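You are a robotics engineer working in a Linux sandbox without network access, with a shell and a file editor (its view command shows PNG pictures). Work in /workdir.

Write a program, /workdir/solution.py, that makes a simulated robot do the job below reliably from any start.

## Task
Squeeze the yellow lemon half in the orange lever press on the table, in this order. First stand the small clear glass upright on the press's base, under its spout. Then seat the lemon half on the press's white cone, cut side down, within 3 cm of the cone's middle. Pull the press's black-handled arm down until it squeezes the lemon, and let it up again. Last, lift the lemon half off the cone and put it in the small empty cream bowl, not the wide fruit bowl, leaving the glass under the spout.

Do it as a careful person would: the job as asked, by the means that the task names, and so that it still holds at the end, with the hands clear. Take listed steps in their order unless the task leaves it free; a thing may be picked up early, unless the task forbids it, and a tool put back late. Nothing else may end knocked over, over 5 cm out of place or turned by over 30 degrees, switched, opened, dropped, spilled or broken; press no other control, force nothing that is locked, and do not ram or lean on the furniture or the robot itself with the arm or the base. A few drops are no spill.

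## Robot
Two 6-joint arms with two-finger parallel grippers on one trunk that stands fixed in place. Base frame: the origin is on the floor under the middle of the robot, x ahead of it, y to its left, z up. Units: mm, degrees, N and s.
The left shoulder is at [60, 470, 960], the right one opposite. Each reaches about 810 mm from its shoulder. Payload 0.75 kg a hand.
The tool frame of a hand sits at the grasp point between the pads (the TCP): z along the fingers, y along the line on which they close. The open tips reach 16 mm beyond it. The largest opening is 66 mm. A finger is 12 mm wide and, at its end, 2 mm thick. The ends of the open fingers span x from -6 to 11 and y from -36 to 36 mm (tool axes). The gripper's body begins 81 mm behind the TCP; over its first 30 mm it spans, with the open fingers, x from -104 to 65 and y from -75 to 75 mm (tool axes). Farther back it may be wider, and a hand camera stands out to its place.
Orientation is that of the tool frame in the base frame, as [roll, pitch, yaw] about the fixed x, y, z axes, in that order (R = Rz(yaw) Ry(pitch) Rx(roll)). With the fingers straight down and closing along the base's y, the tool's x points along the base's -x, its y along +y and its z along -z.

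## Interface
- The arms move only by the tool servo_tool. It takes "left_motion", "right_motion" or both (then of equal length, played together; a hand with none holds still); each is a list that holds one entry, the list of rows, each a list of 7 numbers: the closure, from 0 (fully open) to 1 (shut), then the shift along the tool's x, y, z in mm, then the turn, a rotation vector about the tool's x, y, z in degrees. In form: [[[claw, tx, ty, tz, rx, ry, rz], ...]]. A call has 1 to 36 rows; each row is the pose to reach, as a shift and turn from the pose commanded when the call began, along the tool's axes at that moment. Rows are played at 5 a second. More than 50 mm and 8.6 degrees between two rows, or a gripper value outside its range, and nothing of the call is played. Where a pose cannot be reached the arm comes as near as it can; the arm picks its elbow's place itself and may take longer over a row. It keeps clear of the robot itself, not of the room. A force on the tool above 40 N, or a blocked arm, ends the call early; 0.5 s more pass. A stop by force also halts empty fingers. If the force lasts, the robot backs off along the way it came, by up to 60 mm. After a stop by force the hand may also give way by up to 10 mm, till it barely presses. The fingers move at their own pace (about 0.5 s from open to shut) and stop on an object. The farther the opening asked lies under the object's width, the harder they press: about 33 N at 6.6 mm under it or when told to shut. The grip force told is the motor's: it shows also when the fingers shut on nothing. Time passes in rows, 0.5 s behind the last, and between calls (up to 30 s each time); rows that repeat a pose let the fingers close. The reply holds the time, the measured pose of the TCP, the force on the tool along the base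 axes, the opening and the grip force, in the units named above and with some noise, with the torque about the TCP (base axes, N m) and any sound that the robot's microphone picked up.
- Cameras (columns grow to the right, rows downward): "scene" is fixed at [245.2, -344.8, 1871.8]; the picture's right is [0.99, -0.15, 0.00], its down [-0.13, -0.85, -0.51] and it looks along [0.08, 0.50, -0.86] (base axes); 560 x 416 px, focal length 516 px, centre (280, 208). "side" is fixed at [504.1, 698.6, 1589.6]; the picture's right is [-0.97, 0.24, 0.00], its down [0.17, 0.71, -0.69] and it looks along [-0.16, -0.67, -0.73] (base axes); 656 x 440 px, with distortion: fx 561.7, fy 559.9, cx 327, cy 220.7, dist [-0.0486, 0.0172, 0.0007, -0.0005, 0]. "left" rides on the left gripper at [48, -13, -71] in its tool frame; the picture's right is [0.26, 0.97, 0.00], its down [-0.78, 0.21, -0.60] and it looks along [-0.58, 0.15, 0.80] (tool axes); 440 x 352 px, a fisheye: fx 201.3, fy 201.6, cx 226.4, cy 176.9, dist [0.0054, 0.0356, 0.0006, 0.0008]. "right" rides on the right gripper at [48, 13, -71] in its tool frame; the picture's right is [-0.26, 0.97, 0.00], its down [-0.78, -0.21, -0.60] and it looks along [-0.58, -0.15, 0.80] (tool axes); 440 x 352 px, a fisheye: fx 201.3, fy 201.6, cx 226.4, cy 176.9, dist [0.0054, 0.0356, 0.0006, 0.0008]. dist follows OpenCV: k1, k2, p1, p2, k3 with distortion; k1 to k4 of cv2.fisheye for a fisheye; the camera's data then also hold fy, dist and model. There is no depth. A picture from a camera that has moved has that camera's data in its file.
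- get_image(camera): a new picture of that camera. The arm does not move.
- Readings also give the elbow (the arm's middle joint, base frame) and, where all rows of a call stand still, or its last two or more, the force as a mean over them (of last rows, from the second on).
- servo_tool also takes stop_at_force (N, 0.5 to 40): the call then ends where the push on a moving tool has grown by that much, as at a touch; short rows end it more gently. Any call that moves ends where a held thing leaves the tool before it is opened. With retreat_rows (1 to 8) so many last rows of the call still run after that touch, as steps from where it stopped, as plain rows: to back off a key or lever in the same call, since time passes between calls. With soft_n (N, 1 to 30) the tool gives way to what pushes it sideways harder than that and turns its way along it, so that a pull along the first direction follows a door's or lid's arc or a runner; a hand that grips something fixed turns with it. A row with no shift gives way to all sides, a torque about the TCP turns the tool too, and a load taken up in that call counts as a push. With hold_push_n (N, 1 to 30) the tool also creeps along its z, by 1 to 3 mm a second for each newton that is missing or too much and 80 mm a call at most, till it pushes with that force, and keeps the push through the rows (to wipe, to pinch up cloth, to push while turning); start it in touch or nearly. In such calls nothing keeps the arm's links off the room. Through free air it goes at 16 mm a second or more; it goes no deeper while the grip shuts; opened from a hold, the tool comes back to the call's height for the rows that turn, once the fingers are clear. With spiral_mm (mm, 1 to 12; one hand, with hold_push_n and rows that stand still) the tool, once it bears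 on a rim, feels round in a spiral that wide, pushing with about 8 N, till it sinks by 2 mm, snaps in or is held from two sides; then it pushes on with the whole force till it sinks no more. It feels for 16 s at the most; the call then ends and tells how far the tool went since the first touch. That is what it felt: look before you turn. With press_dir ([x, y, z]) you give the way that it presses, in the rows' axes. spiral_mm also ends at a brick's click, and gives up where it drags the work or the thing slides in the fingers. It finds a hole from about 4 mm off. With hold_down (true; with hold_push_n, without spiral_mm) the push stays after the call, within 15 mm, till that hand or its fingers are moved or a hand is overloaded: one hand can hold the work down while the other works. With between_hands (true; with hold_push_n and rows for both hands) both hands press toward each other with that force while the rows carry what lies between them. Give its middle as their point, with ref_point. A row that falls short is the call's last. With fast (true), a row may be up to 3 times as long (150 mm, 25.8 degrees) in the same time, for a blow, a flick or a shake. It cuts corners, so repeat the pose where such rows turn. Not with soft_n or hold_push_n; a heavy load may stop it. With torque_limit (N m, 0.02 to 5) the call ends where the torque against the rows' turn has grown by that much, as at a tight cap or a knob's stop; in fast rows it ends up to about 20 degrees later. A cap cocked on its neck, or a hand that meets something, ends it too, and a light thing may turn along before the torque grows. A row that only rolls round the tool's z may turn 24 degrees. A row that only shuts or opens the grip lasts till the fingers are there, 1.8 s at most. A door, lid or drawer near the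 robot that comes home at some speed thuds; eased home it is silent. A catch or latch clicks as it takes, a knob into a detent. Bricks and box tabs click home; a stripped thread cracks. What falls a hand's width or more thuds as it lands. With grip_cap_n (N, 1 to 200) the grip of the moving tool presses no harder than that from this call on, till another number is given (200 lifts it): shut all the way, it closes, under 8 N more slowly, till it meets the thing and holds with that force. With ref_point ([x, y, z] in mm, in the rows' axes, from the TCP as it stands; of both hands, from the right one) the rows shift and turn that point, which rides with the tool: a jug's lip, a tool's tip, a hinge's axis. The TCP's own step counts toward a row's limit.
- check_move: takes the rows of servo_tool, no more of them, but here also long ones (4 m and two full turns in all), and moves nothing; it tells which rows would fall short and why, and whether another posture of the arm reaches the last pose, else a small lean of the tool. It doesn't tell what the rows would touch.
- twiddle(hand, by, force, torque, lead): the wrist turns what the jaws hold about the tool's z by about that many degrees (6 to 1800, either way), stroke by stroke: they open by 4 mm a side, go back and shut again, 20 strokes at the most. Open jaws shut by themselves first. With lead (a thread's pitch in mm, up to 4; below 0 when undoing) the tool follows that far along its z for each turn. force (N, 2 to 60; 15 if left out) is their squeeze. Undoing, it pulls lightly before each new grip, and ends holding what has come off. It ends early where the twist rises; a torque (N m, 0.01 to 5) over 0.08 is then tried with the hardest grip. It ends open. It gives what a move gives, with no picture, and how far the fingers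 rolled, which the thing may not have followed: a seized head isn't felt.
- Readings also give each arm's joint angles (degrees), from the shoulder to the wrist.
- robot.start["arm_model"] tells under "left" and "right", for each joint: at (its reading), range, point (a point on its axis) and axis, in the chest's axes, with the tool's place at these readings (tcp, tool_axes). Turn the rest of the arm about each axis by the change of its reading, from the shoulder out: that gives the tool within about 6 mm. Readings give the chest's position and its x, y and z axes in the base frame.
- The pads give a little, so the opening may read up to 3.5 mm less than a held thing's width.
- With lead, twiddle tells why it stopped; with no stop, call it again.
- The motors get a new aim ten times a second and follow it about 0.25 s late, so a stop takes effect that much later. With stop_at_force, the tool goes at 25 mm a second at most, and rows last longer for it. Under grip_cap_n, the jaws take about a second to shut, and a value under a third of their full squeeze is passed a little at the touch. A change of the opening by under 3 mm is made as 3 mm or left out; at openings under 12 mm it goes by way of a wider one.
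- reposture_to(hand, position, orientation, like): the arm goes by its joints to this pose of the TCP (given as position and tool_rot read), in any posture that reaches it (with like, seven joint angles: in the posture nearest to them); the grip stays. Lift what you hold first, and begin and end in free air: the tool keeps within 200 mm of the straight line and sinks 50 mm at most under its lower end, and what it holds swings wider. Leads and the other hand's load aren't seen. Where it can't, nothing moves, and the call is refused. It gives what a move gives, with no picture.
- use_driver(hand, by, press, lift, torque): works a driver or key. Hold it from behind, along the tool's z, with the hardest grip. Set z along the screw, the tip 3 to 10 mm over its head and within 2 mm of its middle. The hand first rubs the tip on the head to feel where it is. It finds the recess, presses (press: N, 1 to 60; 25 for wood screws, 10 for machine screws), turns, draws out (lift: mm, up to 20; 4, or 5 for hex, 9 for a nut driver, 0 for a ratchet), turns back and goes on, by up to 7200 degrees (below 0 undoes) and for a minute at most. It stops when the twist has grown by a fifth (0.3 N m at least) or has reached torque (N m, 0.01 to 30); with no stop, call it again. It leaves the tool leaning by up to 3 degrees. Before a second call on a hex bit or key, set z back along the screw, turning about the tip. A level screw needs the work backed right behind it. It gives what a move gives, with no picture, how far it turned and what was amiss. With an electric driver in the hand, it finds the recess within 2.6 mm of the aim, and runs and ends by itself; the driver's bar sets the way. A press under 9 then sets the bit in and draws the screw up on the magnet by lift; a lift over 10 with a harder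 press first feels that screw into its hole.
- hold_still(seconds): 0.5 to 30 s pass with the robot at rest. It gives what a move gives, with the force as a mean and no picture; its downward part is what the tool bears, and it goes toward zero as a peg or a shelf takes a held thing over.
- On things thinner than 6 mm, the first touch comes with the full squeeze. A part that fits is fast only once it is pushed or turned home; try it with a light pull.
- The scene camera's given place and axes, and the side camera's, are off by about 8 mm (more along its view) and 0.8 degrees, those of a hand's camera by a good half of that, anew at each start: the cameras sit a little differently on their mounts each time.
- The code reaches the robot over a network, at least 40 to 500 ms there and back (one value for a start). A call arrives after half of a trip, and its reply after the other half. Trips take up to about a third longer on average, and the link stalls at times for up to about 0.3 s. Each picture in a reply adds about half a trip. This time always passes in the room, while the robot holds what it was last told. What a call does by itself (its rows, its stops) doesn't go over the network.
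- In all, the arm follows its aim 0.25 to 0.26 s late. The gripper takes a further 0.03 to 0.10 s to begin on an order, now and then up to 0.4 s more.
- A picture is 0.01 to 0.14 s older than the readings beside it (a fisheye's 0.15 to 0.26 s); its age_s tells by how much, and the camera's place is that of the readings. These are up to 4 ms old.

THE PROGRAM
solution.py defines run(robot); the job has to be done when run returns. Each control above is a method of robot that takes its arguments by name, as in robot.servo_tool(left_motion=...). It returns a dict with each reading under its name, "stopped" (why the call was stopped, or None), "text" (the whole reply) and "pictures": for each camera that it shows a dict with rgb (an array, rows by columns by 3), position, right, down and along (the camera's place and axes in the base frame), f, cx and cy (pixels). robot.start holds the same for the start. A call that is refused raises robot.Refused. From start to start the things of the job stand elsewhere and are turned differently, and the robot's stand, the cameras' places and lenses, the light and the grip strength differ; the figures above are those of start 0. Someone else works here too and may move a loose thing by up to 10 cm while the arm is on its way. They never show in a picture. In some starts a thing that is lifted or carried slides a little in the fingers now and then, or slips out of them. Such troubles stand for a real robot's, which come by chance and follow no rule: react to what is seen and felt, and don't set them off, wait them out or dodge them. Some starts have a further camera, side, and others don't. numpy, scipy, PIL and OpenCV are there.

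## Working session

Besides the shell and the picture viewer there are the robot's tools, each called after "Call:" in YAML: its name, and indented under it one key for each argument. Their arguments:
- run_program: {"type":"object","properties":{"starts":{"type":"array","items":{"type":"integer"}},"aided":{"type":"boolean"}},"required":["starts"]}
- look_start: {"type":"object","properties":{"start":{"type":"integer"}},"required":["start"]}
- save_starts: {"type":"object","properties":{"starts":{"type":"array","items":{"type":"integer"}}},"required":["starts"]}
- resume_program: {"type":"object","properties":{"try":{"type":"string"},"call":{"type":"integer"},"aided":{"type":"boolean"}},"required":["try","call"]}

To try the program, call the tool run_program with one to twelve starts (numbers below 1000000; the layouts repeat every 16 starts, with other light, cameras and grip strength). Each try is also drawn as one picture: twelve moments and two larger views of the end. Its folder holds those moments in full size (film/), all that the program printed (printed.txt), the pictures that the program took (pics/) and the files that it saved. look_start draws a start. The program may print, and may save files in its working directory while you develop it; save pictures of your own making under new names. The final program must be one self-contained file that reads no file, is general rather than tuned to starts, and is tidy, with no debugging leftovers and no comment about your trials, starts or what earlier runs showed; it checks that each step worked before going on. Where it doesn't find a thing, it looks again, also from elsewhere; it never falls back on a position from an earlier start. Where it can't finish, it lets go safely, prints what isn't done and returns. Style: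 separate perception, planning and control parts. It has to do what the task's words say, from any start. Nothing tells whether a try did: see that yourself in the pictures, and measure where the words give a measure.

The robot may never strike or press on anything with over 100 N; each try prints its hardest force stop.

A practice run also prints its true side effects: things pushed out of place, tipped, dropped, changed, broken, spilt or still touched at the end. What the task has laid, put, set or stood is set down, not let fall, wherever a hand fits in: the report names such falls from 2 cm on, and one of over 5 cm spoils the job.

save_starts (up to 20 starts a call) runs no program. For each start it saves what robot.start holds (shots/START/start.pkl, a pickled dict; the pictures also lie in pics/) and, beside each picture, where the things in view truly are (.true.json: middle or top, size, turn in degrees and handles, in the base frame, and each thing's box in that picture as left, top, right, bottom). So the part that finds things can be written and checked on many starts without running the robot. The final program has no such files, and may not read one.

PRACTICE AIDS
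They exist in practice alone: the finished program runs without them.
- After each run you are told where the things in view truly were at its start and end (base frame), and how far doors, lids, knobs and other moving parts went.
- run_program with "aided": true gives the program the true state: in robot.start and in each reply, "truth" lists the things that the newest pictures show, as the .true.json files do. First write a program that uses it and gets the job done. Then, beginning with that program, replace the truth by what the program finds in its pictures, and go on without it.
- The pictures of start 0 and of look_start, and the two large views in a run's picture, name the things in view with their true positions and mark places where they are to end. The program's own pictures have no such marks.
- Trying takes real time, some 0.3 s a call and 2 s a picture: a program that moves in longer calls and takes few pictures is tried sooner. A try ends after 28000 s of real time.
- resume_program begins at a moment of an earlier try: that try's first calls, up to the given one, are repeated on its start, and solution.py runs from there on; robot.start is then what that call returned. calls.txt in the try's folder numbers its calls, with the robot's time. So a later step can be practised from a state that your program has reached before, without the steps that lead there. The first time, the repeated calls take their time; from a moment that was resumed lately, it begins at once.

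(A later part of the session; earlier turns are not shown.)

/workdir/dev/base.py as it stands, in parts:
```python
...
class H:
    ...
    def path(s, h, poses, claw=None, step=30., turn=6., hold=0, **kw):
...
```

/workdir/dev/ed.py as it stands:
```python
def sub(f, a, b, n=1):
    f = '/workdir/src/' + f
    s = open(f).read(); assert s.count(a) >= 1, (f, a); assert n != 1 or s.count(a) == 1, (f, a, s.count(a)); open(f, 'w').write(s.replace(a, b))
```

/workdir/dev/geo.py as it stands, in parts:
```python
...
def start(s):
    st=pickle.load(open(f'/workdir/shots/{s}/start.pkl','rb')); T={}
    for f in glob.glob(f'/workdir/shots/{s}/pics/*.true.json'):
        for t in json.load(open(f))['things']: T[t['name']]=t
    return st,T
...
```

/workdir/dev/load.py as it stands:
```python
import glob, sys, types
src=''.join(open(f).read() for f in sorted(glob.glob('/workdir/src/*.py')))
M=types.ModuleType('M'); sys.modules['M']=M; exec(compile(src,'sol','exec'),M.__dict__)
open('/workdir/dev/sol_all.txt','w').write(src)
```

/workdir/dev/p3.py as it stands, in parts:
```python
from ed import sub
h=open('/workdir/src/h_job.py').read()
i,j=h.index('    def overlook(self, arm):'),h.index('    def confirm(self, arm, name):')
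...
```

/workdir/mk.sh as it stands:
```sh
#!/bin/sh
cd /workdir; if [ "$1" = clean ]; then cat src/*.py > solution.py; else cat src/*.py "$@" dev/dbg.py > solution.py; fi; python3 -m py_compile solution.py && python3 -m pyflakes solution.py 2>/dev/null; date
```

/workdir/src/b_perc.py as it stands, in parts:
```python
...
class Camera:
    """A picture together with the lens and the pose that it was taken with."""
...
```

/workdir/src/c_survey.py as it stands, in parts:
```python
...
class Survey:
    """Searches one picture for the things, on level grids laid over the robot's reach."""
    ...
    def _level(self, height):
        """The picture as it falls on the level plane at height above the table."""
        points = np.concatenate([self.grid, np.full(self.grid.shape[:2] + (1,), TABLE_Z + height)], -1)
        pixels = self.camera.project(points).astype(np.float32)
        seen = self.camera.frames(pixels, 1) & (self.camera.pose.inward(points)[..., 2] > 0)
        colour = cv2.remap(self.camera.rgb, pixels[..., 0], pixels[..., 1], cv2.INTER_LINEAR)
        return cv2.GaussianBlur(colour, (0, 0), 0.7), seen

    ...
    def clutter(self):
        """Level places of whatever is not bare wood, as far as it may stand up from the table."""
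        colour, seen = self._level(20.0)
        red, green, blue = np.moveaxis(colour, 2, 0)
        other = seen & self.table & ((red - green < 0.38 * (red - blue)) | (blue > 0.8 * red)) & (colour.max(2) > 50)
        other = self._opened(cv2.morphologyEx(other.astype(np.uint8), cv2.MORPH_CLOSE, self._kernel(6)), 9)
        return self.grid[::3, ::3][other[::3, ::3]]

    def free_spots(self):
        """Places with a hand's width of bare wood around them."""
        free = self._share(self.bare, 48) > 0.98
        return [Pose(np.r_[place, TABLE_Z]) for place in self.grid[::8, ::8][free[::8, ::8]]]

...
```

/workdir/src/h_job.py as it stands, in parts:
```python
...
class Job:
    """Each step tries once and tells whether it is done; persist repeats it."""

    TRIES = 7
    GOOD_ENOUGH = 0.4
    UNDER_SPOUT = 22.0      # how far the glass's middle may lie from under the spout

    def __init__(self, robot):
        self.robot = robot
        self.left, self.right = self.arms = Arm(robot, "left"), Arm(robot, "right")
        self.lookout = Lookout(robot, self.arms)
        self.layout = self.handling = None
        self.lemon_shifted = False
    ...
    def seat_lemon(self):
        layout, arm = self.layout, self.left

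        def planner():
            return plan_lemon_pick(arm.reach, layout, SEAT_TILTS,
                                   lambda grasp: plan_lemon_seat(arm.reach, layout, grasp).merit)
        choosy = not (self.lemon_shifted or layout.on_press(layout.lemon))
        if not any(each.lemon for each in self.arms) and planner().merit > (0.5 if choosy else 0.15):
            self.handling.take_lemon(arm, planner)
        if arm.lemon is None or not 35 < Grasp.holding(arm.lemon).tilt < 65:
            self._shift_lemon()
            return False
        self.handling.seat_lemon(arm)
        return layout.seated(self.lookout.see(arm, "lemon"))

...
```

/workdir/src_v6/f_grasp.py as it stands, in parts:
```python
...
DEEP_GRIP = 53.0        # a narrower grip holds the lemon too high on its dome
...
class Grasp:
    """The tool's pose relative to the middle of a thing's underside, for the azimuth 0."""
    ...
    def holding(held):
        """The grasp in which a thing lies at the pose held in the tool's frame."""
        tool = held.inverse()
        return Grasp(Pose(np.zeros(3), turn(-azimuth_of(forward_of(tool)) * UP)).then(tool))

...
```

View /workdir/v/m.png

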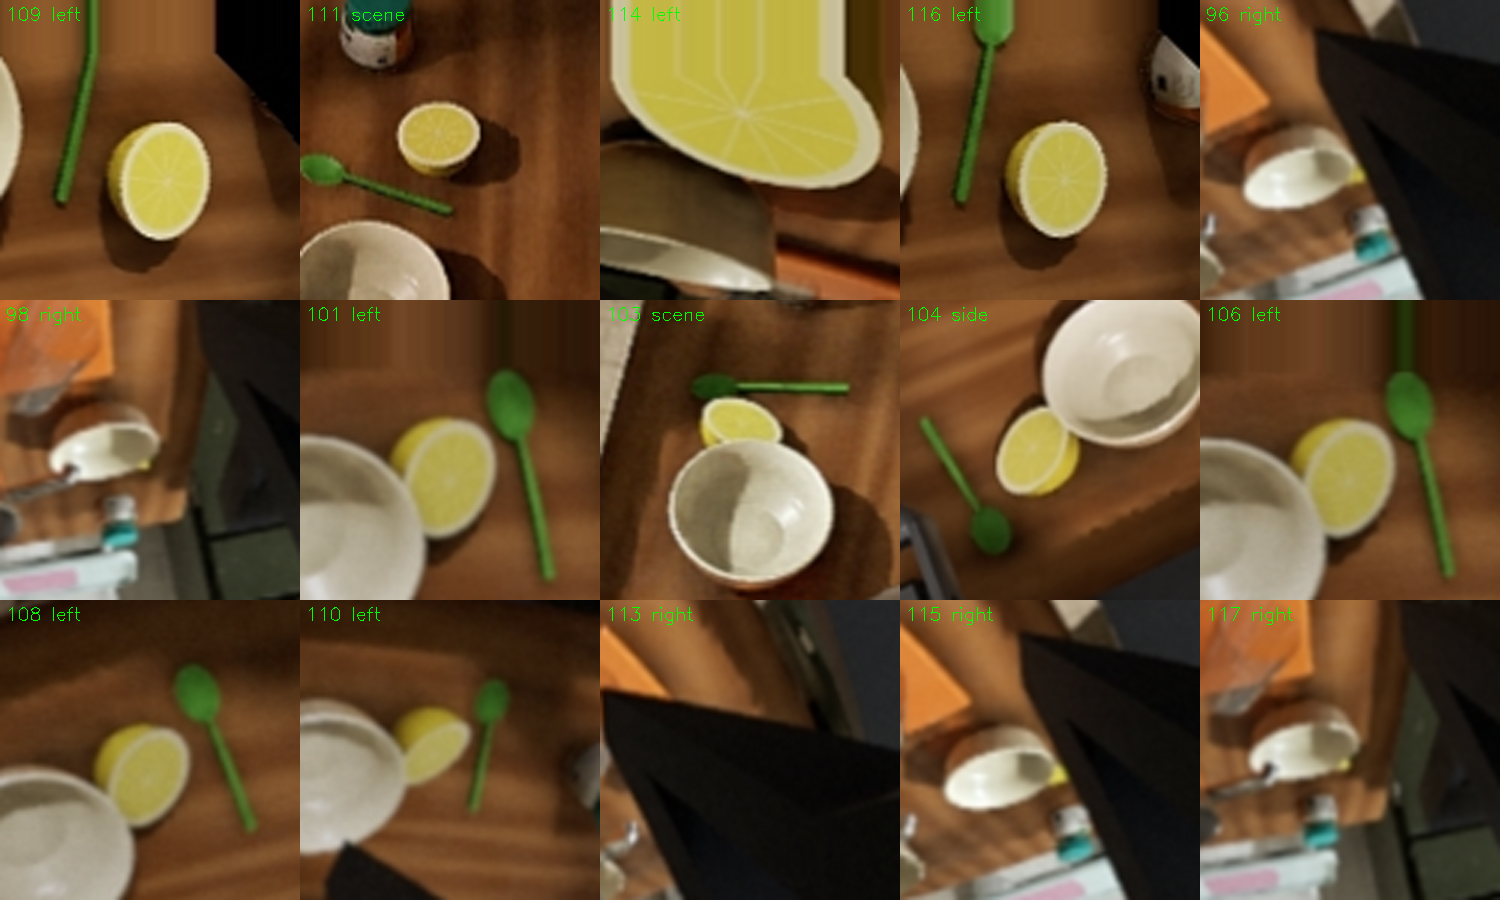

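```bash
cd /workdir/dev; cat > /tmp/e4.py <<'EOF'
from ed import sub
sub('h_job.py', """        if arm.lemon is None or not 35 < Grasp.holding(arm.lemon).tilt < 65:""",
"""        if arm.lemon is None or arm.opening < DEEP_GRIP - 3 or not 35 < Grasp.holding(arm.lemon).tilt < 65:""")
sub('h_job.py', "    TRIES = 7\n", "    TRIES = 9\n")
EOF
PYTHONPATH=. python3 /tmp/e4.py; cd ..; ./mk.sh
```

```text
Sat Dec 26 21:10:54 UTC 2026
```

Call:
run_program:
  starts: [110,151,32,33,34,35,36,37,38,40,41,43]
  aided: true

```text
start 110: the program ran to its end; ended at 224 s after 115 calls; force stops 0; side effects: none; picture: runs/019_start110/film.png
truly, at the start (base frame, mm): juice glass middle [419.0, 82.0, 790.0], turned 8.0 degrees; juice spout stand top [485.0, 267.0, 760.0], turned -100.0 degrees; lemon half middle [300.0, 131.0, 763.0], turned 176.0 degrees; citrus press middle [562.0, 253.0, 858.0], turned -100.0 degrees; citrus press arm middle [638.0, 240.0, 1098.0], turned to -0.0 degrees (shut 0.0, open 78.0); dessert bowl middle [395.0, 421.0, 771.0], turned -3.0 degrees; carrot baby food jar lid middle [380.0, 660.0, 808.0], turned -90.0 degrees; toddler spoon middle [380.0, 550.0, 748.0], turned 102.0 degrees; carrot baby food jar middle [380.0, 660.0, 778.0], turned -90.0 degrees; reamer cone middle [601.0, 247.0, 914.0], slid to -0.0 (shut 0.0, open 4.0)
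truly, at the end (base frame, mm): juice glass middle [491.0, 274.0, 806.0], turned 45.0 degrees; juice spout stand top [485.0, 267.0, 760.0], turned -100.0 degrees; lemon half middle [389.0, 423.0, 773.0], turned -109.0 degrees; citrus press middle [562.0, 253.0, 858.0], turned -100.0 degrees; citrus press arm middle [638.0, 240.0, 1098.0], turned to -0.0 degrees (shut 0.0, open 78.0); dessert bowl middle [395.0, 421.0, 771.0], turned -3.0 degrees; carrot baby food jar lid middle [380.0, 660.0, 808.0], turned -90.0 degrees; toddler spoon middle [380.0, 550.0, 748.0], turned 102.0 degrees; carrot baby food jar middle [380.0, 660.0, 778.0], turned -90.0 degrees; reamer cone middle [601.0, 247.0, 914.0], slid to -0.0 (shut 0.0, open 4.0)
truly, parts that move: citrus press arm turns from 0 (shut) to 78 (open) degrees: -0 at the start, -0 to 63.4 on the way, -0 at the end; reamer cone slides from 0 (shut) to 4 (open) mm: -0 at the start, -0 to 4 on the way, -0 at the end; nook window sash slides from 0 (shut) to 470 (open) mm: -0 at the start, -0 to -0 on the way, -0 at the end
cpu 45 calls 115

start 151: the program ran to its end; ended at 311 s after 136 calls; force stops 0; side effects: block z was pushed out of place; picture: runs/019_start151/film.png
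truly, at the start (base frame, mm): juice glass middle [408.0, 29.0, 790.0], turned -110.0 degrees; juice spout stand top [373.0, 200.0, 760.0], turned -90.0 degrees; lemon half middle [295.0, 44.0, 763.0], turned 69.0 degrees; citrus press middle [451.0, 200.0, 858.0], turned -90.0 degrees; citrus press arm middle [528.0, 200.0, 1098.0], turned to -0.0 degrees (shut 0.0, open 78.0); dessert bowl middle [339.0, 364.0, 771.0], turned 76.0 degrees; carrot baby food jar lid middle [330.0, 610.0, 808.0], turned -90.0 degrees; reamer cone middle [490.0, 200.0, 914.0], slid to -0.0 (shut 0.0, open 4.0); toddler spoon middle [330.0, 500.0, 748.0], turned 102.0 degrees; carrot baby food jar middle [330.0, 610.0, 778.0], turned -90.0 degrees
truly, at the end (base frame, mm): juice glass middle [377.0, 208.0, 806.0], turned -78.0 degrees; juice spout stand top [373.0, 200.0, 760.0], turned -90.0 degrees; lemon half middle [336.0, 366.0, 772.0], turned 104.0 degrees; citrus press middle [451.0, 200.0, 858.0], turned -90.0 degrees; citrus press arm middle [528.0, 200.0, 1098.0], turned to -0.0 degrees (shut 0.0, open 78.0); dessert bowl middle [339.0, 364.0, 771.0], turned 76.0 degrees; carrot baby food jar lid middle [330.0, 610.0, 808.0], turned -90.0 degrees; reamer cone middle [490.0, 200.0, 914.0], slid to -0.0 (shut 0.0, open 4.0); toddler spoon middle [330.0, 500.0, 748.0], turned 102.0 degrees; carrot baby food jar middle [330.0, 610.0, 778.0], turned -90.0 degrees
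truly, parts that move: citrus press arm turns from 0 (shut) to 78 (open) degrees: -0 at the start, -0 to 63.1 on the way, -0 at the end; reamer cone slides from 0 (shut) to 4 (open) mm: -0 at the start, -0 to 4 on the way, -0 at the end; left table drawer slides from 0 (shut) to 260 (open) mm: 0 at the start, 0 to 0 on the way, 0 at the end; nook window sash slides from 0 (shut) to 470 (open) mm: -0 at the start, -0 to -0 on the way, -0 at the end
seat_lemon: the lemon is not where it was
cpu 58 calls 136

start 32: the program ran to its end; ended at 266 s after 126 calls; force stops 0; side effects: none; picture: runs/019_start32/film.png
truly, at the start (base frame, mm): juice glass middle [418.0, -98.0, 790.0], turned -31.0 degrees; juice spout stand top [373.0, 100.0, 760.0], turned -90.0 degrees; lemon half middle [287.0, -57.0, 763.0], turned -178.0 degrees; citrus press middle [451.0, 100.0, 858.0], turned -90.0 degrees; citrus press arm middle [528.0, 100.0, 1098.0], turned to -0.0 degrees (shut 0.0, open 78.0); dessert bowl middle [402.0, 258.0, 771.0], turned 82.0 degrees; carrot baby food jar lid middle [330.0, 510.0, 808.0], turned -90.0 degrees; carrot baby food jar middle [330.0, 510.0, 778.0], turned -90.0 degrees; toddler spoon middle [330.0, 400.0, 748.0], turned 102.0 degrees; letter block middle [330.0, -290.0, 765.0], turned 90.0 degrees
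truly, at the end (base frame, mm): juice glass middle [371.0, 100.0, 806.0], turned -36.0 degrees; juice spout stand top [373.0, 100.0, 760.0], turned -90.0 degrees; lemon half middle [400.0, 259.0, 771.0], turned -51.0 degrees; citrus press middle [451.0, 100.0, 858.0], turned -90.0 degrees; citrus press arm middle [528.0, 100.0, 1098.0], turned to -0.0 degrees (shut 0.0, open 78.0); dessert bowl middle [402.0, 258.0, 771.0], turned 82.0 degrees; carrot baby food jar lid middle [330.0, 510.0, 808.0], turned -90.0 degrees; carrot baby food jar middle [330.0, 510.0, 778.0], turned -90.0 degrees; toddler spoon middle [330.0, 400.0, 748.0], turned 102.0 degrees; letter block middle [330.0, -290.0, 765.0], turned 90.0 degrees
truly, parts that move: citrus press arm turns from 0 (shut) to 78 (open) degrees: -0 at the start, -0 to 62.8 on the way, -0 at the end; reamer cone slides from 0 (shut) to 4 (open) mm: -0 at the start, -0 to 4 on the way, -0 at the end; left table drawer slides from 0 (shut) to 260 (open) mm: 0 at the start, 0 to 0 on the way, 0 at the end; nook window sash slides from 0 (shut) to 470 (open) mm: -0 at the start, -0 to -0 on the way, -0 at the end
seat_lemon: the lemon is not where it was
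cpu 55 calls 126

start 33: the program ran to its end; ended at 294 s after 117 calls; force stops 0; side effects: none; picture: runs/019_start33/film.png
truly, at the start (base frame, mm): juice glass middle [481.0, 16.0, 790.0], turned -41.0 degrees; juice spout stand top [423.0, 150.0, 760.0], turned -90.0 degrees; lemon half middle [307.0, -32.0, 763.0], turned -4.0 degrees; citrus press middle [501.0, 150.0, 858.0], turned -90.0 degrees; citrus press arm middle [578.0, 150.0, 1098.0], turned to -0.0 degrees (shut 0.0, open 78.0); dessert bowl middle [385.0, 321.0, 771.0], turned -103.0 degrees; carrot baby food jar lid middle [380.0, 560.0, 808.0], turned -90.0 degrees; carrot baby food jar middle [380.0, 560.0, 778.0], turned -90.0 degrees; toddler spoon middle [380.0, 450.0, 748.0], turned 102.0 degrees
truly, at the end (base frame, mm): juice glass middle [420.0, 151.0, 806.0], turned -39.0 degrees; juice spout stand top [423.0, 150.0, 760.0], turned -90.0 degrees; lemon half middle [376.0, 324.0, 774.0], turned -93.0 degrees; citrus press middle [501.0, 150.0, 858.0], turned -90.0 degrees; citrus press arm middle [578.0, 150.0, 1098.0], turned to -0.0 degrees (shut 0.0, open 78.0); dessert bowl middle [385.0, 321.0, 771.0], turned -104.0 degrees; carrot baby food jar lid middle [380.0, 560.0, 808.0], turned -90.0 degrees; carrot baby food jar middle [380.0, 560.0, 778.0], turned -90.0 degrees; toddler spoon middle [380.0, 450.0, 748.0], turned 102.0 degrees
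truly, parts that move: citrus press arm turns from 0 (shut) to 78 (open) degrees: -0 at the start, -0 to 63.1 on the way, -0 at the end; reamer cone slides from 0 (shut) to 4 (open) mm: -0 at the start, -0 to 4 on the way, -0 at the end; right table drawer slides from 0 (shut) to 260 (open) mm: 0 at the start, 0 to 0 on the way, 0 at the end; left table drawer slides from 0 (shut) to 260 (open) mm: 0 at the start, 0 to 0 on the way, 0 at the end; nook window sash slides from 0 (shut) to 470 (open) mm: -0 at the start, -0 to -0 on the way, -0 at the end
seat_lemon: the left arm was stopped: stopped in row 16 (left hand): the held thing left the tool; the commanded pose is now the measured one
cpu 51 calls 117

start 34: the program ran to its end; ended at 231 s after 115 calls; force stops 0; side effects: none; picture: runs/019_start34/film.png
truly, at the start (base frame, mm): juice glass middle [482.0, -9.0, 790.0], turned -99.0 degrees; juice spout stand top [486.0, 142.0, 760.0], turned -86.0 degrees; lemon half middle [293.0, 13.0, 763.0], turned 100.0 degrees; citrus press middle [564.0, 148.0, 858.0], turned -86.0 degrees; citrus press arm middle [641.0, 153.0, 1098.0], turned to -0.0 degrees (shut 0.0, open 78.0); dessert bowl middle [411.0, 324.0, 771.0], turned 29.0 degrees; carrot baby food jar lid middle [380.0, 560.0, 808.0], turned -90.0 degrees; carrot baby food jar middle [380.0, 560.0, 778.0], turned -90.0 degrees; toddler spoon middle [380.0, 450.0, 748.0], turned 102.0 degrees
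truly, at the end (base frame, mm): juice glass middle [478.0, 141.0, 806.0], turned -107.0 degrees; juice spout stand top [486.0, 142.0, 760.0], turned -86.0 degrees; lemon half middle [407.0, 325.0, 772.0], turned 179.0 degrees; citrus press middle [564.0, 148.0, 858.0], turned -86.0 degrees; citrus press arm middle [641.0, 153.0, 1098.0], turned to -0.0 degrees (shut 0.0, open 78.0); dessert bowl middle [411.0, 324.0, 771.0], turned 29.0 degrees; carrot baby food jar lid middle [380.0, 560.0, 808.0], turned -90.0 degrees; carrot baby food jar middle [380.0, 560.0, 778.0], turned -90.0 degrees; toddler spoon middle [380.0, 450.0, 748.0], turned 102.0 degrees
truly, parts that move: citrus press arm turns from 0 (shut) to 78 (open) degrees: -0 at the start, -0 to 63.1 on the way, -0 at the end; reamer cone slides from 0 (shut) to 4 (open) mm: -0 at the start, -0 to 4 on the way, -0 at the end; nook window sash slides from 0 (shut) to 470 (open) mm: -0 at the start, -0 to -0 on the way, -0 at the end
seat_lemon: the left arm was stopped: stopped in row 6 (left hand): the held thing left the tool; the commanded pose is now the measured one
cpu 42 calls 115

start 35: the program ran to its end; ended at 226 s after 100 calls; force stops 0; side effects: none; picture: runs/019_start35/film.png
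truly, at the start (base frame, mm): juice glass middle [430.0, 1.0, 790.0], turned 94.0 degrees; juice spout stand top [440.0, 128.0, 760.0], turned -92.0 degrees; lemon half middle [291.0, 23.0, 763.0], turned 55.0 degrees; citrus press middle [518.0, 126.0, 858.0], turned -92.0 degrees; citrus press arm middle [595.0, 123.0, 1098.0], turned to -0.0 degrees (shut 0.0, open 78.0); dessert bowl middle [376.0, 316.0, 771.0], turned -19.0 degrees; carrot baby food jar lid middle [380.0, 560.0, 808.0], turned -90.0 degrees; carrot baby food jar middle [380.0, 560.0, 778.0], turned -90.0 degrees; toddler spoon middle [380.0, 450.0, 748.0], turned 102.0 degrees
truly, at the end (base frame, mm): juice glass middle [436.0, 125.0, 806.0], turned 91.0 degrees; juice spout stand top [440.0, 128.0, 760.0], turned -92.0 degrees; lemon half middle [370.0, 318.0, 773.0], turned 125.0 degrees; citrus press middle [518.0, 126.0, 858.0], turned -92.0 degrees; citrus press arm middle [595.0, 123.0, 1098.0], turned to -0.0 degrees (shut 0.0, open 78.0); dessert bowl middle [376.0, 316.0, 771.0], turned -19.0 degrees; carrot baby food jar lid middle [380.0, 560.0, 808.0], turned -90.0 degrees; carrot baby food jar middle [380.0, 560.0, 778.0], turned -90.0 degrees; toddler spoon middle [380.0, 450.0, 748.0], turned 102.0 degrees
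truly, parts that move: citrus press arm turns from 0 (shut) to 78 (open) degrees: -0 at the start, -0 to 62.8 on the way, -0 at the end; reamer cone slides from 0 (shut) to 4 (open) mm: -0 at the start, -0 to 4 on the way, -0 at the end; left table drawer slides from 0 (shut) to 260 (open) mm: 0 at the start, 0 to 0 on the way, 0 at the end; nook window sash slides from 0 (shut) to 470 (open) mm: -0 at the start, -0 to -0 on the way, -0 at the end
cpu 44 calls 100

start 36: the program ran to its end; ended at 199 s after 101 calls; force stops 0; side effects: none; picture: runs/019_start36/film.png
truly, at the start (base frame, mm): juice glass middle [420.0, -39.0, 790.0], turned 37.0 degrees; juice spout stand top [411.0, 109.0, 760.0], turned -93.0 degrees; lemon half middle [316.0, -77.0, 763.0], turned 99.0 degrees; citrus press middle [489.0, 106.0, 858.0], turned -93.0 degrees; citrus press arm middle [566.0, 102.0, 1098.0], turned to -0.0 degrees (shut 0.0, open 78.0); dessert bowl middle [333.0, 269.0, 771.0], turned -102.0 degrees; carrot baby food jar lid middle [330.0, 510.0, 808.0], turned -90.0 degrees; carrot baby food jar middle [330.0, 510.0, 778.0], turned -90.0 degrees; toddler spoon middle [330.0, 400.0, 748.0], turned 102.0 degrees; letter block middle [330.0, -290.0, 765.0], turned 90.0 degrees
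truly, at the end (base frame, mm): juice glass middle [404.0, 108.0, 806.0], turned 32.0 degrees; juice spout stand top [411.0, 109.0, 760.0], turned -93.0 degrees; lemon half middle [330.0, 273.0, 772.0], turned 140.0 degrees; citrus press middle [489.0, 106.0, 858.0], turned -93.0 degrees; citrus press arm middle [566.0, 102.0, 1098.0], turned to -0.0 degrees (shut 0.0, open 78.0); dessert bowl middle [333.0, 269.0, 771.0], turned -102.0 degrees; carrot baby food jar lid middle [330.0, 510.0, 808.0], turned -90.0 degrees; carrot baby food jar middle [330.0, 510.0, 778.0], turned -90.0 degrees; toddler spoon middle [330.0, 400.0, 748.0], turned 102.0 degrees; letter block middle [330.0, -290.0, 765.0], turned 90.0 degrees
truly, parts that move: citrus press arm turns from 0 (shut) to 78 (open) degrees: -0 at the start, -0 to 62.8 on the way, -0 at the end; reamer cone slides from 0 (shut) to 4 (open) mm: -0 at the start, -0 to 4 on the way, -0 at the end; left table drawer slides from 0 (shut) to 260 (open) mm: 0 at the start, 0 to 0 on the way, 0 at the end; right table drawer slides from 0 (shut) to 260 (open) mm: 0 at the start, 0 to 0 on the way, 0 at the end; nook window sash slides from 0 (shut) to 470 (open) mm: -0 at the start, -0 to -0 on the way, -0 at the end
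cpu 38 calls 101

start 37: the program ran to its end; ended at 196 s after 104 calls; force stops 0; side effects: none; picture: runs/019_start37/film.png
truly, at the start (base frame, mm): juice glass middle [463.0, -63.0, 790.0], turned -57.0 degrees; juice spout stand top [423.0, 100.0, 760.0], turned -90.0 degrees; lemon half middle [284.0, -184.0, 763.0], turned -98.0 degrees; citrus press middle [501.0, 100.0, 858.0], turned -90.0 degrees; citrus press arm middle [578.0, 100.0, 1098.0], turned to -0.0 degrees (shut 0.0, open 78.0); dessert bowl middle [450.0, 264.0, 771.0], turned -163.0 degrees; carrot baby food jar lid middle [380.0, 510.0, 808.0], turned -90.0 degrees; carrot baby food jar middle [380.0, 510.0, 778.0], turned -90.0 degrees; toddler spoon middle [380.0, 400.0, 748.0], turned 102.0 degrees; letter block middle [380.0, -290.0, 765.0], turned 90.0 degrees
truly, at the end (base frame, mm): juice glass middle [419.0, 99.0, 806.0], turned -65.0 degrees; juice spout stand top [423.0, 100.0, 760.0], turned -90.0 degrees; lemon half middle [446.0, 266.0, 772.0], turned -42.0 degrees; citrus press middle [501.0, 100.0, 858.0], turned -90.0 degrees; citrus press arm middle [578.0, 100.0, 1098.0], turned to -0.0 degrees (shut 0.0, open 78.0); dessert bowl middle [450.0, 264.0, 771.0], turned -163.0 degrees; carrot baby food jar lid middle [380.0, 510.0, 808.0], turned -90.0 degrees; carrot baby food jar middle [380.0, 510.0, 778.0], turned -90.0 degrees; toddler spoon middle [380.0, 400.0, 748.0], turned 102.0 degrees; letter block middle [380.0, -290.0, 765.0], turned 90.0 degrees
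truly, parts that move: citrus press arm turns from 0 (shut) to 78 (open) degrees: -0 at the start, -0 to 62.7 on the way, -0 at the end; reamer cone slides from 0 (shut) to 4 (open) mm: -0 at the start, -0 to 4 on the way, -0 at the end; left table drawer slides from 0 (shut) to 260 (open) mm: 0 at the start, 0 to 0 on the way, 0 at the end; nook window sash slides from 0 (shut) to 470 (open) mm: -0 at the start, -0 to -0 on the way, -0 at the end
cpu 31 calls 104

start 38: the program ran to its end; ended at 269 s after 107 calls; force stops 0; side effects: none; picture: runs/019_start38/film.png
truly, at the start (base frame, mm): juice glass middle [480.0, -183.0, 790.0], turned 31.0 degrees; juice spout stand top [396.0, 58.0, 760.0], turned -91.0 degrees; lemon half middle [295.0, -183.0, 763.0], turned 95.0 degrees; citrus press middle [474.0, 56.0, 858.0], turned -91.0 degrees; citrus press arm middle [551.0, 55.0, 1098.0], turned to -0.0 degrees (shut 0.0, open 78.0); dessert bowl middle [388.0, 234.0, 771.0], turned 89.0 degrees; carrot baby food jar lid middle [380.0, 460.0, 808.0], turned -90.0 degrees; carrot baby food jar middle [380.0, 460.0, 778.0], turned -90.0 degrees; letter block middle [380.0, -340.0, 765.0], turned 90.0 degrees; toddler spoon middle [380.0, 350.0, 748.0], turned 102.0 degrees
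truly, at the end (base frame, mm): juice glass middle [389.0, 57.0, 806.0], turned 24.0 degrees; juice spout stand top [396.0, 58.0, 760.0], turned -91.0 degrees; lemon half middle [386.0, 237.0, 772.0], turned 126.0 degrees; citrus press middle [474.0, 56.0, 858.0], turned -91.0 degrees; citrus press arm middle [551.0, 55.0, 1098.0], turned to -0.0 degrees (shut 0.0, open 78.0); dessert bowl middle [388.0, 234.0, 771.0], turned 89.0 degrees; carrot baby food jar lid middle [380.0, 460.0, 808.0], turned -90.0 degrees; carrot baby food jar middle [380.0, 460.0, 778.0], turned -90.0 degrees; letter block middle [380.0, -340.0, 765.0], turned 90.0 degrees; toddler spoon middle [380.0, 350.0, 748.0], turned 102.0 degrees
truly, parts that move: citrus press arm turns from 0 (shut) to 78 (open) degrees: -0 at the start, -0 to 62.9 on the way, -0 at the end; reamer cone slides from 0 (shut) to 4 (open) mm: -0 at the start, -0 to 4 on the way, -0 at the end; left table drawer slides from 0 (shut) to 260 (open) mm: 0 at the start, 0 to 0 on the way, 0 at the end; right table drawer slides from 0 (shut) to 260 (open) mm: 0 at the start, 0 to 0 on the way, 0 at the end; nook window sash slides from 0 (shut) to 470 (open) mm: -0 at the start, -0 to -0 on the way, -0 at the end
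cpu 32 calls 107

start 40: the program ran to its end; ended at 204 s after 104 calls; force stops 0; side effects: none; picture: runs/019_start40/film.png
truly, at the start (base frame, mm): juice glass middle [441.0, -23.0, 790.0], turned -22.0 degrees; juice spout stand top [423.0, 150.0, 760.0], turned -90.0 degrees; lemon half middle [339.0, -33.0, 763.0], turned -77.0 degrees; citrus press middle [501.0, 150.0, 858.0], turned -90.0 degrees; citrus press arm middle [578.0, 150.0, 1098.0], turned to -0.0 degrees (shut 0.0, open 78.0); dessert bowl middle [440.0, 315.0, 771.0], turned -70.0 degrees; carrot baby food jar lid middle [380.0, 560.0, 808.0], turned -90.0 degrees; carrot baby food jar middle [380.0, 560.0, 778.0], turned -90.0 degrees; toddler spoon middle [380.0, 450.0, 748.0], turned 102.0 degrees
truly, at the end (base frame, mm): juice glass middle [415.0, 154.0, 806.0], turned -21.0 degrees; juice spout stand top [423.0, 150.0, 760.0], turned -90.0 degrees; lemon half middle [436.0, 317.0, 772.0], turned -35.0 degrees; citrus press middle [501.0, 150.0, 858.0], turned -90.0 degrees; citrus press arm middle [578.0, 150.0, 1098.0], turned to -0.0 degrees (shut 0.0, open 78.0); dessert bowl middle [440.0, 315.0, 771.0], turned -70.0 degrees; carrot baby food jar lid middle [380.0, 560.0, 808.0], turned -90.0 degrees; carrot baby food jar middle [380.0, 560.0, 778.0], turned -90.0 degrees; toddler spoon middle [380.0, 450.0, 748.0], turned 102.0 degrees
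truly, parts that move: citrus press arm turns from 0 (shut) to 78 (open) degrees: -0 at the start, -0 to 62.9 on the way, -0 at the end; reamer cone slides from 0 (shut) to 4 (open) mm: -0 at the start, -0 to 4 on the way, -0 at the end; left table drawer slides from 0 (shut) to 260 (open) mm: 0 at the start, 0 to 0 on the way, 0 at the end; nook window sash slides from 0 (shut) to 470 (open) mm: -0 at the start, -0 to -0 on the way, -0 at the end
cpu 37 calls 104

start 41: the program ran to its end; ended at 230 s after 104 calls; force stops 0; side effects: none; picture: runs/019_start41/film.png
truly, at the start (base frame, mm): juice glass middle [473.0, -101.0, 790.0], turned 103.0 degrees; juice spout stand top [423.0, 100.0, 760.0], turned -90.0 degrees; lemon half middle [313.0, 24.0, 763.0], turned -117.0 degrees; citrus press middle [501.0, 100.0, 858.0], turned -90.0 degrees; citrus press arm middle [578.0, 100.0, 1098.0], turned to -0.0 degrees (shut 0.0, open 78.0); dessert bowl middle [333.0, 290.0, 771.0], turned -86.0 degrees; carrot baby food jar lid middle [380.0, 510.0, 808.0], turned -90.0 degrees; carrot baby food jar middle [380.0, 510.0, 778.0], turned -90.0 degrees; toddler spoon middle [380.0, 400.0, 748.0], turned 102.0 degrees; letter block middle [380.0, -290.0, 765.0], turned 90.0 degrees
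truly, at the end (base frame, mm): juice glass middle [435.0, 108.0, 806.0], turned 156.0 degrees; juice spout stand top [423.0, 100.0, 760.0], turned -90.0 degrees; lemon half middle [330.0, 293.0, 772.0], turned -99.0 degrees; citrus press middle [501.0, 100.0, 858.0], turned -90.0 degrees; citrus press arm middle [578.0, 100.0, 1098.0], turned to -0.0 degrees (shut 0.0, open 78.0); dessert bowl middle [333.0, 290.0, 771.0], turned -86.0 degrees; carrot baby food jar lid middle [380.0, 510.0, 808.0], turned -90.0 degrees; carrot baby food jar middle [380.0, 510.0, 778.0], turned -90.0 degrees; toddler spoon middle [380.0, 400.0, 748.0], turned 102.0 degrees; letter block middle [380.0, -290.0, 765.0], turned 90.0 degrees
truly, parts that move: citrus press arm turns from 0 (shut) to 78 (open) degrees: -0 at the start, -0 to 62.7 on the way, -0 at the end; reamer cone slides from 0 (shut) to 4 (open) mm: -0 at the start, -0 to 4 on the way, -0 at the end; nook window sash slides from 0 (shut) to 470 (open) mm: -0 at the start, -0 to -0 on the way, -0 at the end; left table drawer slides from 0 (shut) to 260 (open) mm: 0 at the start, 0 to 0 on the way, 0 at the end
cpu 31 calls 104

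start 43: the program ran to its end; ended at 243 s after 121 calls; force stops 0; side effects: none; picture: runs/019_start43/film.png
truly, at the start (base frame, mm): juice glass middle [487.0, -121.0, 790.0], turned -175.0 degrees; juice spout stand top [423.0, 100.0, 760.0], turned -90.0 degrees; lemon half middle [417.0, -28.0, 763.0], turned -17.0 degrees; citrus press middle [501.0, 100.0, 858.0], turned -90.0 degrees; citrus press arm middle [578.0, 100.0, 1098.0], turned to -0.0 degrees (shut 0.0, open 78.0); dessert bowl middle [464.0, 261.0, 771.0], turned 75.0 degrees; carrot baby food jar lid middle [380.0, 510.0, 808.0], turned -90.0 degrees; carrot baby food jar middle [380.0, 510.0, 778.0], turned -90.0 degrees; toddler spoon middle [380.0, 400.0, 748.0], turned 102.0 degrees; letter block middle [380.0, -290.0, 765.0], turned 90.0 degrees
truly, at the end (base frame, mm): juice glass middle [427.0, 93.0, 806.0], turned -163.0 degrees; juice spout stand top [423.0, 100.0, 760.0], turned -90.0 degrees; lemon half middle [464.0, 266.0, 772.0], turned -129.0 degrees; citrus press middle [501.0, 100.0, 858.0], turned -90.0 degrees; citrus press arm middle [578.0, 100.0, 1098.0], turned to -0.0 degrees (shut 0.0, open 78.0); dessert bowl middle [464.0, 261.0, 771.0], turned 75.0 degrees; carrot baby food jar lid middle [380.0, 510.0, 808.0], turned -90.0 degrees; carrot baby food jar middle [380.0, 510.0, 778.0], turned -90.0 degrees; toddler spoon middle [380.0, 400.0, 748.0], turned 102.0 degrees; letter block middle [380.0, -290.0, 765.0], turned 90.0 degrees
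truly, parts that move: citrus press arm turns from 0 (shut) to 78 (open) degrees: -0 at the start, -0 to 62.9 on the way, -0 at the end; reamer cone slides from 0 (shut) to 4 (open) mm: -0 at the start, -0 to 4 on the way, -0 at the end; right table drawer slides from 0 (shut) to 260 (open) mm: 0 at the start, 0 to 0 on the way, 0 at the end; left table drawer slides from 0 (shut) to 260 (open) mm: 0 at the start, 0 to 0 on the way, 0 at the end; nook window sash slides from 0 (shut) to 470 (open) mm: -0 at the start, -0 to -0 on the way, -0 at the end
cpu 57 calls 121
```

```bash
cd /workdir; grep -n -E "^STEP|^END|PLAN|PRINT|locate lemon|lemon_pose" runs/019_start151/dbg.txt | cut -c1-200 | head -40; sed -n '/^STEP seat_lemon/,/^STEP squeeze/p' runs/019_start151/dbg.txt | grep "^  #.* t=" | cut -c1-130 | head -40
```

```text
1:STEP look_around
6:     locate lemon 52/54 shift=[11.7  0.3  0.4] -> [299.7  37.3 745. ] | true [295.0, 44.0, 763.0] tilt 0 err [ 0.5 -0.1  0. ]
8:END look_around True press [492.2 195.8 745. ] glass [411.4  24.7 745. ] lemon [299.7  37.3 745. ] bowl [338.5 357.4 745. ]
9:STEP stand_glass
10:PLAN plan_glass_pick 0.55 tilt 46 y 32 az 20
11:PLAN plan_glass_pick 0.55 tilt 46 y 32 az 20
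19:PLAN plan_glass_carry 0.55 tilt 46 y 32 az 20
38:END stand_glass True press [492.2 195.8 745. ] glass [381.  202.8 760.5] lemon [299.7  37.3 745. ] bowl [338.5 357.4 745. ]
39:STEP seat_lemon
40:PLAN plan_lemon_pick 0.28 tilt 44 y 0 az -75
41:STEP _shift_lemon
42:PLAN plan_lemon_pick 0.93 tilt 48 y 0 az -25
43:PLAN plan_lemon_pick 0.98 tilt 16 y 0 az -135
44:PLAN plan_lemon_pick 0.98 tilt 16 y 0 az 50
45:PLAN plan_lemon_pick 0.98 tilt 16 y 0 az -135
49:     locate lemon 53/55 shift=[-1.5 -2.4  0.9] -> [298.2  34.9 745. ] | true [295.0, 44.0, 763.0] tilt 0 err [-1.  -2.4  0. ]
52:     locate lemon 53/54 shift=[-0.2 -0.7 -1.2] -> [298.   34.2 745. ] | true [295.0, 44.0, 763.0] tilt 0 err [-1.2 -3.1  0. ]
57:     lemon_pose x1 43/49 held [ 9.5 -0.1 18.8] lean f/l [-1.3  1.1] vs cone f/l/u [ 251.8  -16.4 -159.4] | true [298.0, 41.0, 792.0] tilt 1 err [-0.9 -3.6 -0.4]
58:PLAN plan_lemon_lay 0.97 tilt 15 y -0 az -56
61:     lemon_pose x1 46/50 held [ 9.6  0.  19. ] lean f/l [ 0.1 -1.2] vs cone f/l/u [ 113.4 -297.1  -64.8] | true [304.0, -55.0, 888.0] tilt 2 err [ 0.5 -3.4 -1.8]
68:     locate lemon 55/55 shift=[-2.   0.3 -1.2] -> [412.  -49.7 745. ] | true [408.0, -41.0, 763.0] tilt 0 err [-1.2 -3.4  0. ]
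69:END _shift_lemon None press [492.2 195.8 745. ] glass [381.  202.8 760.5] lemon [412.  -49.7 745. ] bowl [338.5 357.4 745. ]
70:END seat_lemon False press [492.2 195.8 745. ] glass [381.  202.8 760.5] lemon [412.  -49.7 745. ] bowl [338.5 357.4 745. ]
71:STEP seat_lemon
72:PLAN plan_lemon_pick 0.93 tilt 56 y 0 az -30
73:PLAN plan_lemon_pick 0.93 tilt 56 y 0 az -30
76:     locate lemon 52/56 shift=[0.5 1.7 1. ] -> [412.5 -47.9 745. ] | true [408.0, -41.0, 763.0] tilt 0 err [-0.7 -1.7  0. ]
79:     locate lemon 26/54 shift=[ 1.   0.3 -0.4] -> None | true [408.0, -41.0, 763.0] tilt 0
82:     locate lemon 50/56 shift=[-0.   0.3  0.3] -> [412.5 -47.7 745. ] | true [408.0, -41.0, 763.0] tilt 0 err [-0.7 -1.4  0. ]
88:PRINT seat_lemon: the lemon is not where it was
89:STEP find_again lemon
92:     lemon_pose x1 3/55 None | true [405.0, -46.0, 763.0] tilt 0
93:     lemon_pose x24 3/56 None | true [405.0, -46.0, 763.0] tilt 0
96:END find_again None press [492.2 195.8 745. ] glass [381.  202.8 760.5] lemon [399. -56. 745.] bowl [338.5 357.4 745. ]
97:STEP seat_lemon
98:PLAN plan_lemon_pick 0.93 tilt 56 y 0 az -35
99:PLAN plan_lemon_pick 0.93 tilt 56 y 0 az -35
103:     locate lemon 43/55 shift=[10.9  4.9 -0.4] -> [409.9 -51.2 745. ] | true [405.0, -46.0, 763.0] tilt 0 err [-0.4  0.1  0. ]
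106:     locate lemon 42/55 shift=[ 2.5 -0.1 -1.4] -> [412.4 -51.2 745. ] | true [405.0, -46.0, 763.0] tilt 0 err [2.1 0.  0. ]
111:     lemon_pose x1 22/50 None | true [406.0, -44.0, 790.0] tilt 1
  #26 t=69.5 l _come_near.travel r20 p=[286.5, 136.8, 887.6] F=[-6.5, 10.3, 1.8] w=65.9 gf=0.0  
  #27 t=72.6 l _come_near.travel r12 p=[333.0, 76.9, 849.2] F=[-10.1, 10.0, 2.3] w=65.9 gf=0.0  
  #29 t=75.2 l _come_near.move r6 p=[306.5, 53.0, 794.6] F=[-1.4, 4.2, 5.0] w=65.9 gf=0.0  
  #31 t=77.9 l take_lemon.move r7 p=[291.8, 34.4, 764.2] F=[-7.0, 12.6, 5.0] w=65.9 gf=0.0  
  #32 t=80.4 l take_lemon.grip r6 p=[291.5, 32.6, 764.7] F=[-2.4, 4.4, 4.7] w=54.9 gf=16.6  
  #33 t=82.4 l take_lemon.move r6 p=[292.1, 31.4, 793.9] F=[0.7, -0.7, -9.5] w=54.9 gf=16.5  
  #35 t=86.5 l lay_lemon.travel r14 p=[302.6, -67.5, 891.1] F=[-5.8, 15.5, -1.0] w=54.9 gf=16.7  
  #37 t=89.7 l lay_lemon.move r10 p=[408.8, -53.5, 834.9] F=[-15.0, 23.3, 0.1] w=54.9 gf=16.5  
  #38 t=92.7 l lay_lemon.move r11 p=[409.0, -53.2, 771.8] F=[2.2, -3.5, 4.0] w=54.9 gf=16.8  
  #39 t=93.6 l lay_lemon.relax r1 p=[407.8, -53.1, 770.8] F=[-3.0, 4.9, -2.2] w=54.9 gf=17.2  
  #40 t=95.1 l lay_lemon.open_to r3 p=[408.1, -53.0, 771.1] F=[2.2, -2.5, -3.6] w=65.9 gf=0.0  
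  #41 t=99.5 l lay_lemon.move r18 p=[304.1, -70.6, 896.0] F=[9.9, -21.6, -3.3] w=65.9 gf=0.0  
  #43 t=105.8 l _come_near.travel r16 p=[342.7, -15.3, 843.2] F=[4.9, -14.2, -8.2] w=65.9 gf=0.1  
  #45 t=108.6 l _come_near.move r6 p=[370.3, -27.2, 788.3] F=[-6.6, 11.3, 6.8] w=65.9 gf=0.1  
  #47 t=111.2 l _still_there.move r6 p=[342.2, -14.1, 841.6] F=[7.3, -12.5, -9.8] w=65.9 gf=0.0  
  #49 t=114.0 l _still_there.move r6 p=[370.6, -29.7, 789.5] F=[-6.3, 11.3, 6.5] w=65.9 gf=0.0  
  #50 t=116.1 l take_lemon.move r7 p=[391.6, -53.5, 785.9] F=[-9.8, 14.7, 23.0] w=65.7 gf=0.1  
  #51 t=119.3 l take_lemon.grip r6 p=[396.7, -51.5, 782.0] F=[-2.7, 5.0, 17.4] w=29.1 gf=17.5  
  #52 t=120.8 l take_lemon.open_to r3 p=[398.9, -49.2, 780.7] F=[-2.3, 6.6, 16.5] w=65.9 gf=0.0  
  #53 t=123.8 l take_lemon.move r11 p=[342.5, -13.9, 843.0] F=[6.1, -12.7, -9.3] w=65.9 gf=0.1  
  #54 t=128.9 l _views.travel r22 p=[296.5, 323.1, 1038.0] F=[9.0, -7.7, 2.1] w=65.9 gf=0.1  
  #56 t=135.8 l park.travel r12 p=[302.1, 469.5, 1157.9] F=[-6.7, 0.0, -10.2] w=65.9 gf=0.1  
  #58 t=146.9 l _come_near.travel r36 p=[298.1, -20.4, 874.6] F=[-4.3, 11.6, 4.2] w=65.9 gf=0.0  
  #59 t=148.2 l _come_near.travel r3 p=[332.7, -17.0, 842.7] F=[-7.0, 11.4, 6.2] w=65.9 gf=0.0  
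  #61 t=151.0 l _come_near.move r6 p=[369.6, -32.1, 789.2] F=[-6.9, 11.1, 6.7] w=65.9 gf=0.1  
  #63 t=153.6 l take_lemon.move r7 p=[391.8, -45.0, 756.8] F=[-7.6, 12.1, 8.9] w=65.9 gf=0.0  
  #64 t=155.8 l take_lemon.grip r6 p=[391.0, -46.3, 756.6] F=[-5.1, 10.9, 8.6] w=58.0 gf=17.5  
  #65 t=157.8 l take_lemon.move r6 p=[390.3, -46.9, 784.6] F=[5.1, -12.1, -12.4] w=58.0 gf=17.3  
  #67 t=167.1 l seat_lemon.travel r36 p=[392.9, 292.4, 1103.3] F=[1.6, -2.8, -7.4] w=57.8 gf=16.0  
  #68 t=169.8 l seat_lemon.travel r10 p=[449.3, 273.3, 987.7] F=[1.3, 2.1, 6.2] w=57.5 gf=18.5  
  #70 t=173.1 l seat_lemon.move r8 p=[488.4, 207.9, 964.3] F=[-10.6, 6.1, 0.8] w=57.5 gf=18.6  
  #72 t=176.6 l _balance_lemon.ease_to r10 p=[484.6, 205.4, 949.8] F=[-8.4, 3.1, 2.7] w=57.5 gf=18.9  
  #74 t=180.1 l _balance_lemon.ease_to r10 p=[487.6, 207.0, 952.9] F=[-0.9, 0.8, 3.2] w=57.5 gf=19.1  
  #76 t=183.5 l _balance_lemon.ease_to r10 p=[486.5, 207.9, 951.4] F=[-8.4, 3.1, 1.7] w=57.5 gf=18.8  
  #78 t=187.2 l _balance_lemon.ease_to r10 p=[486.7, 208.0, 951.8] F=[-2.8, 1.0, 3.1] w=57.5 gf=18.6  
  #80 t=190.9 l _balance_lemon.ease_to r10 p=[487.1, 206.8, 952.7] F=[-1.6, -0.3, 5.0] w=57.5 gf=18.9  
  #82 t=194.6 l _balance_lemon.ease_to r10 p=[486.8, 207.5, 951.9] F=[-5.6, 0.3, 2.1] w=57.5 gf=18.5  
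  #84 t=196.9 l _balance_lemon.nod r4 p=[486.8, 207.5, 948.2] F=[-6.4, 1.6, 2.8] w=57.5 gf=18.5  
  #86 t=198.5 l seat_lemon.relax r1 p=[486.9, 207.3, 948.7] F=[-2.5, -0.4, -1.4] w=57.5 gf=18.8  
  #87 t=199.9 l seat_lemon.open_to r3 p=[486.7, 207.3, 948.6] F=[-2.8, 0.7, -3.3] w=65.9 gf=0.1  
```

View /workdir/runs/019_start151/film.png

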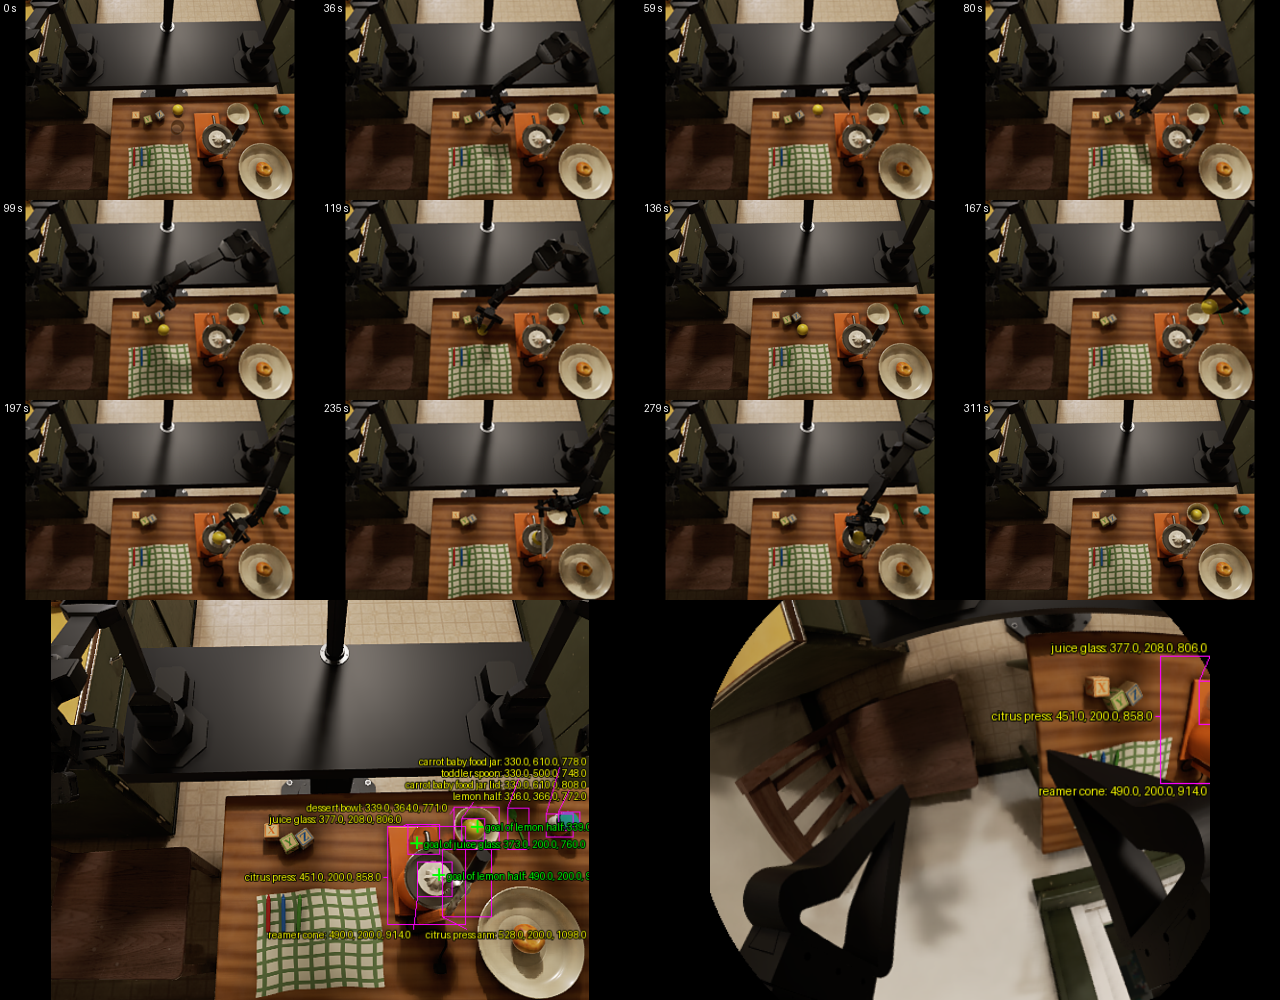

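```bash
cd /workdir; cat > dev/t35.py <<'EOF'
import sys, pickle, numpy as np, cv2
sys.path.insert(0,'/workdir/dev')
from load import M
ims=[]
for d in sys.argv[1:]:
    st=pickle.load(open(f'/workdir/shots/{d}/start.pkl','rb')); pic=st['pictures']['scene']
    s=M.Survey(M.Camera(pic)); col,_=s._level(20.); k=2
    im=np.clip(col*150/s.wood[0],0,255).astype(np.uint8); im=cv2.resize(im,None,fx=k,fy=k,interpolation=cv2.INTER_CUBIC)
    for p in s.clutter(): cv2.circle(im,tuple(map(int,((p-s.grid[0,0])/3*k)[::-1])),1,(255,0,255),-1)
    for p in s.free_spots(): cv2.circle(im,tuple(map(int,((p.position[:2]-s.grid[0,0])/3*k)[::-1])),1,(0,255,0),-1)
    im=im[20*k:160*k,70*k:380*k][::-1,::-1].copy(); cv2.putText(im,d,(5,20),0,0.6,(0,255,255)); ims.append(im)
ims+=[np.zeros_like(ims[0])]*(-len(ims)%3)
cv2.imwrite('/workdir/v/m.png',np.vstack([np.hstack(ims[i:i+3]) for i in range(0,len(ims),3)])[...,::-1])
EOF
python3 dev/t35.py 151 135 119 103 7 112 0 110 105 107 104 109
```

```text
(no output)
```

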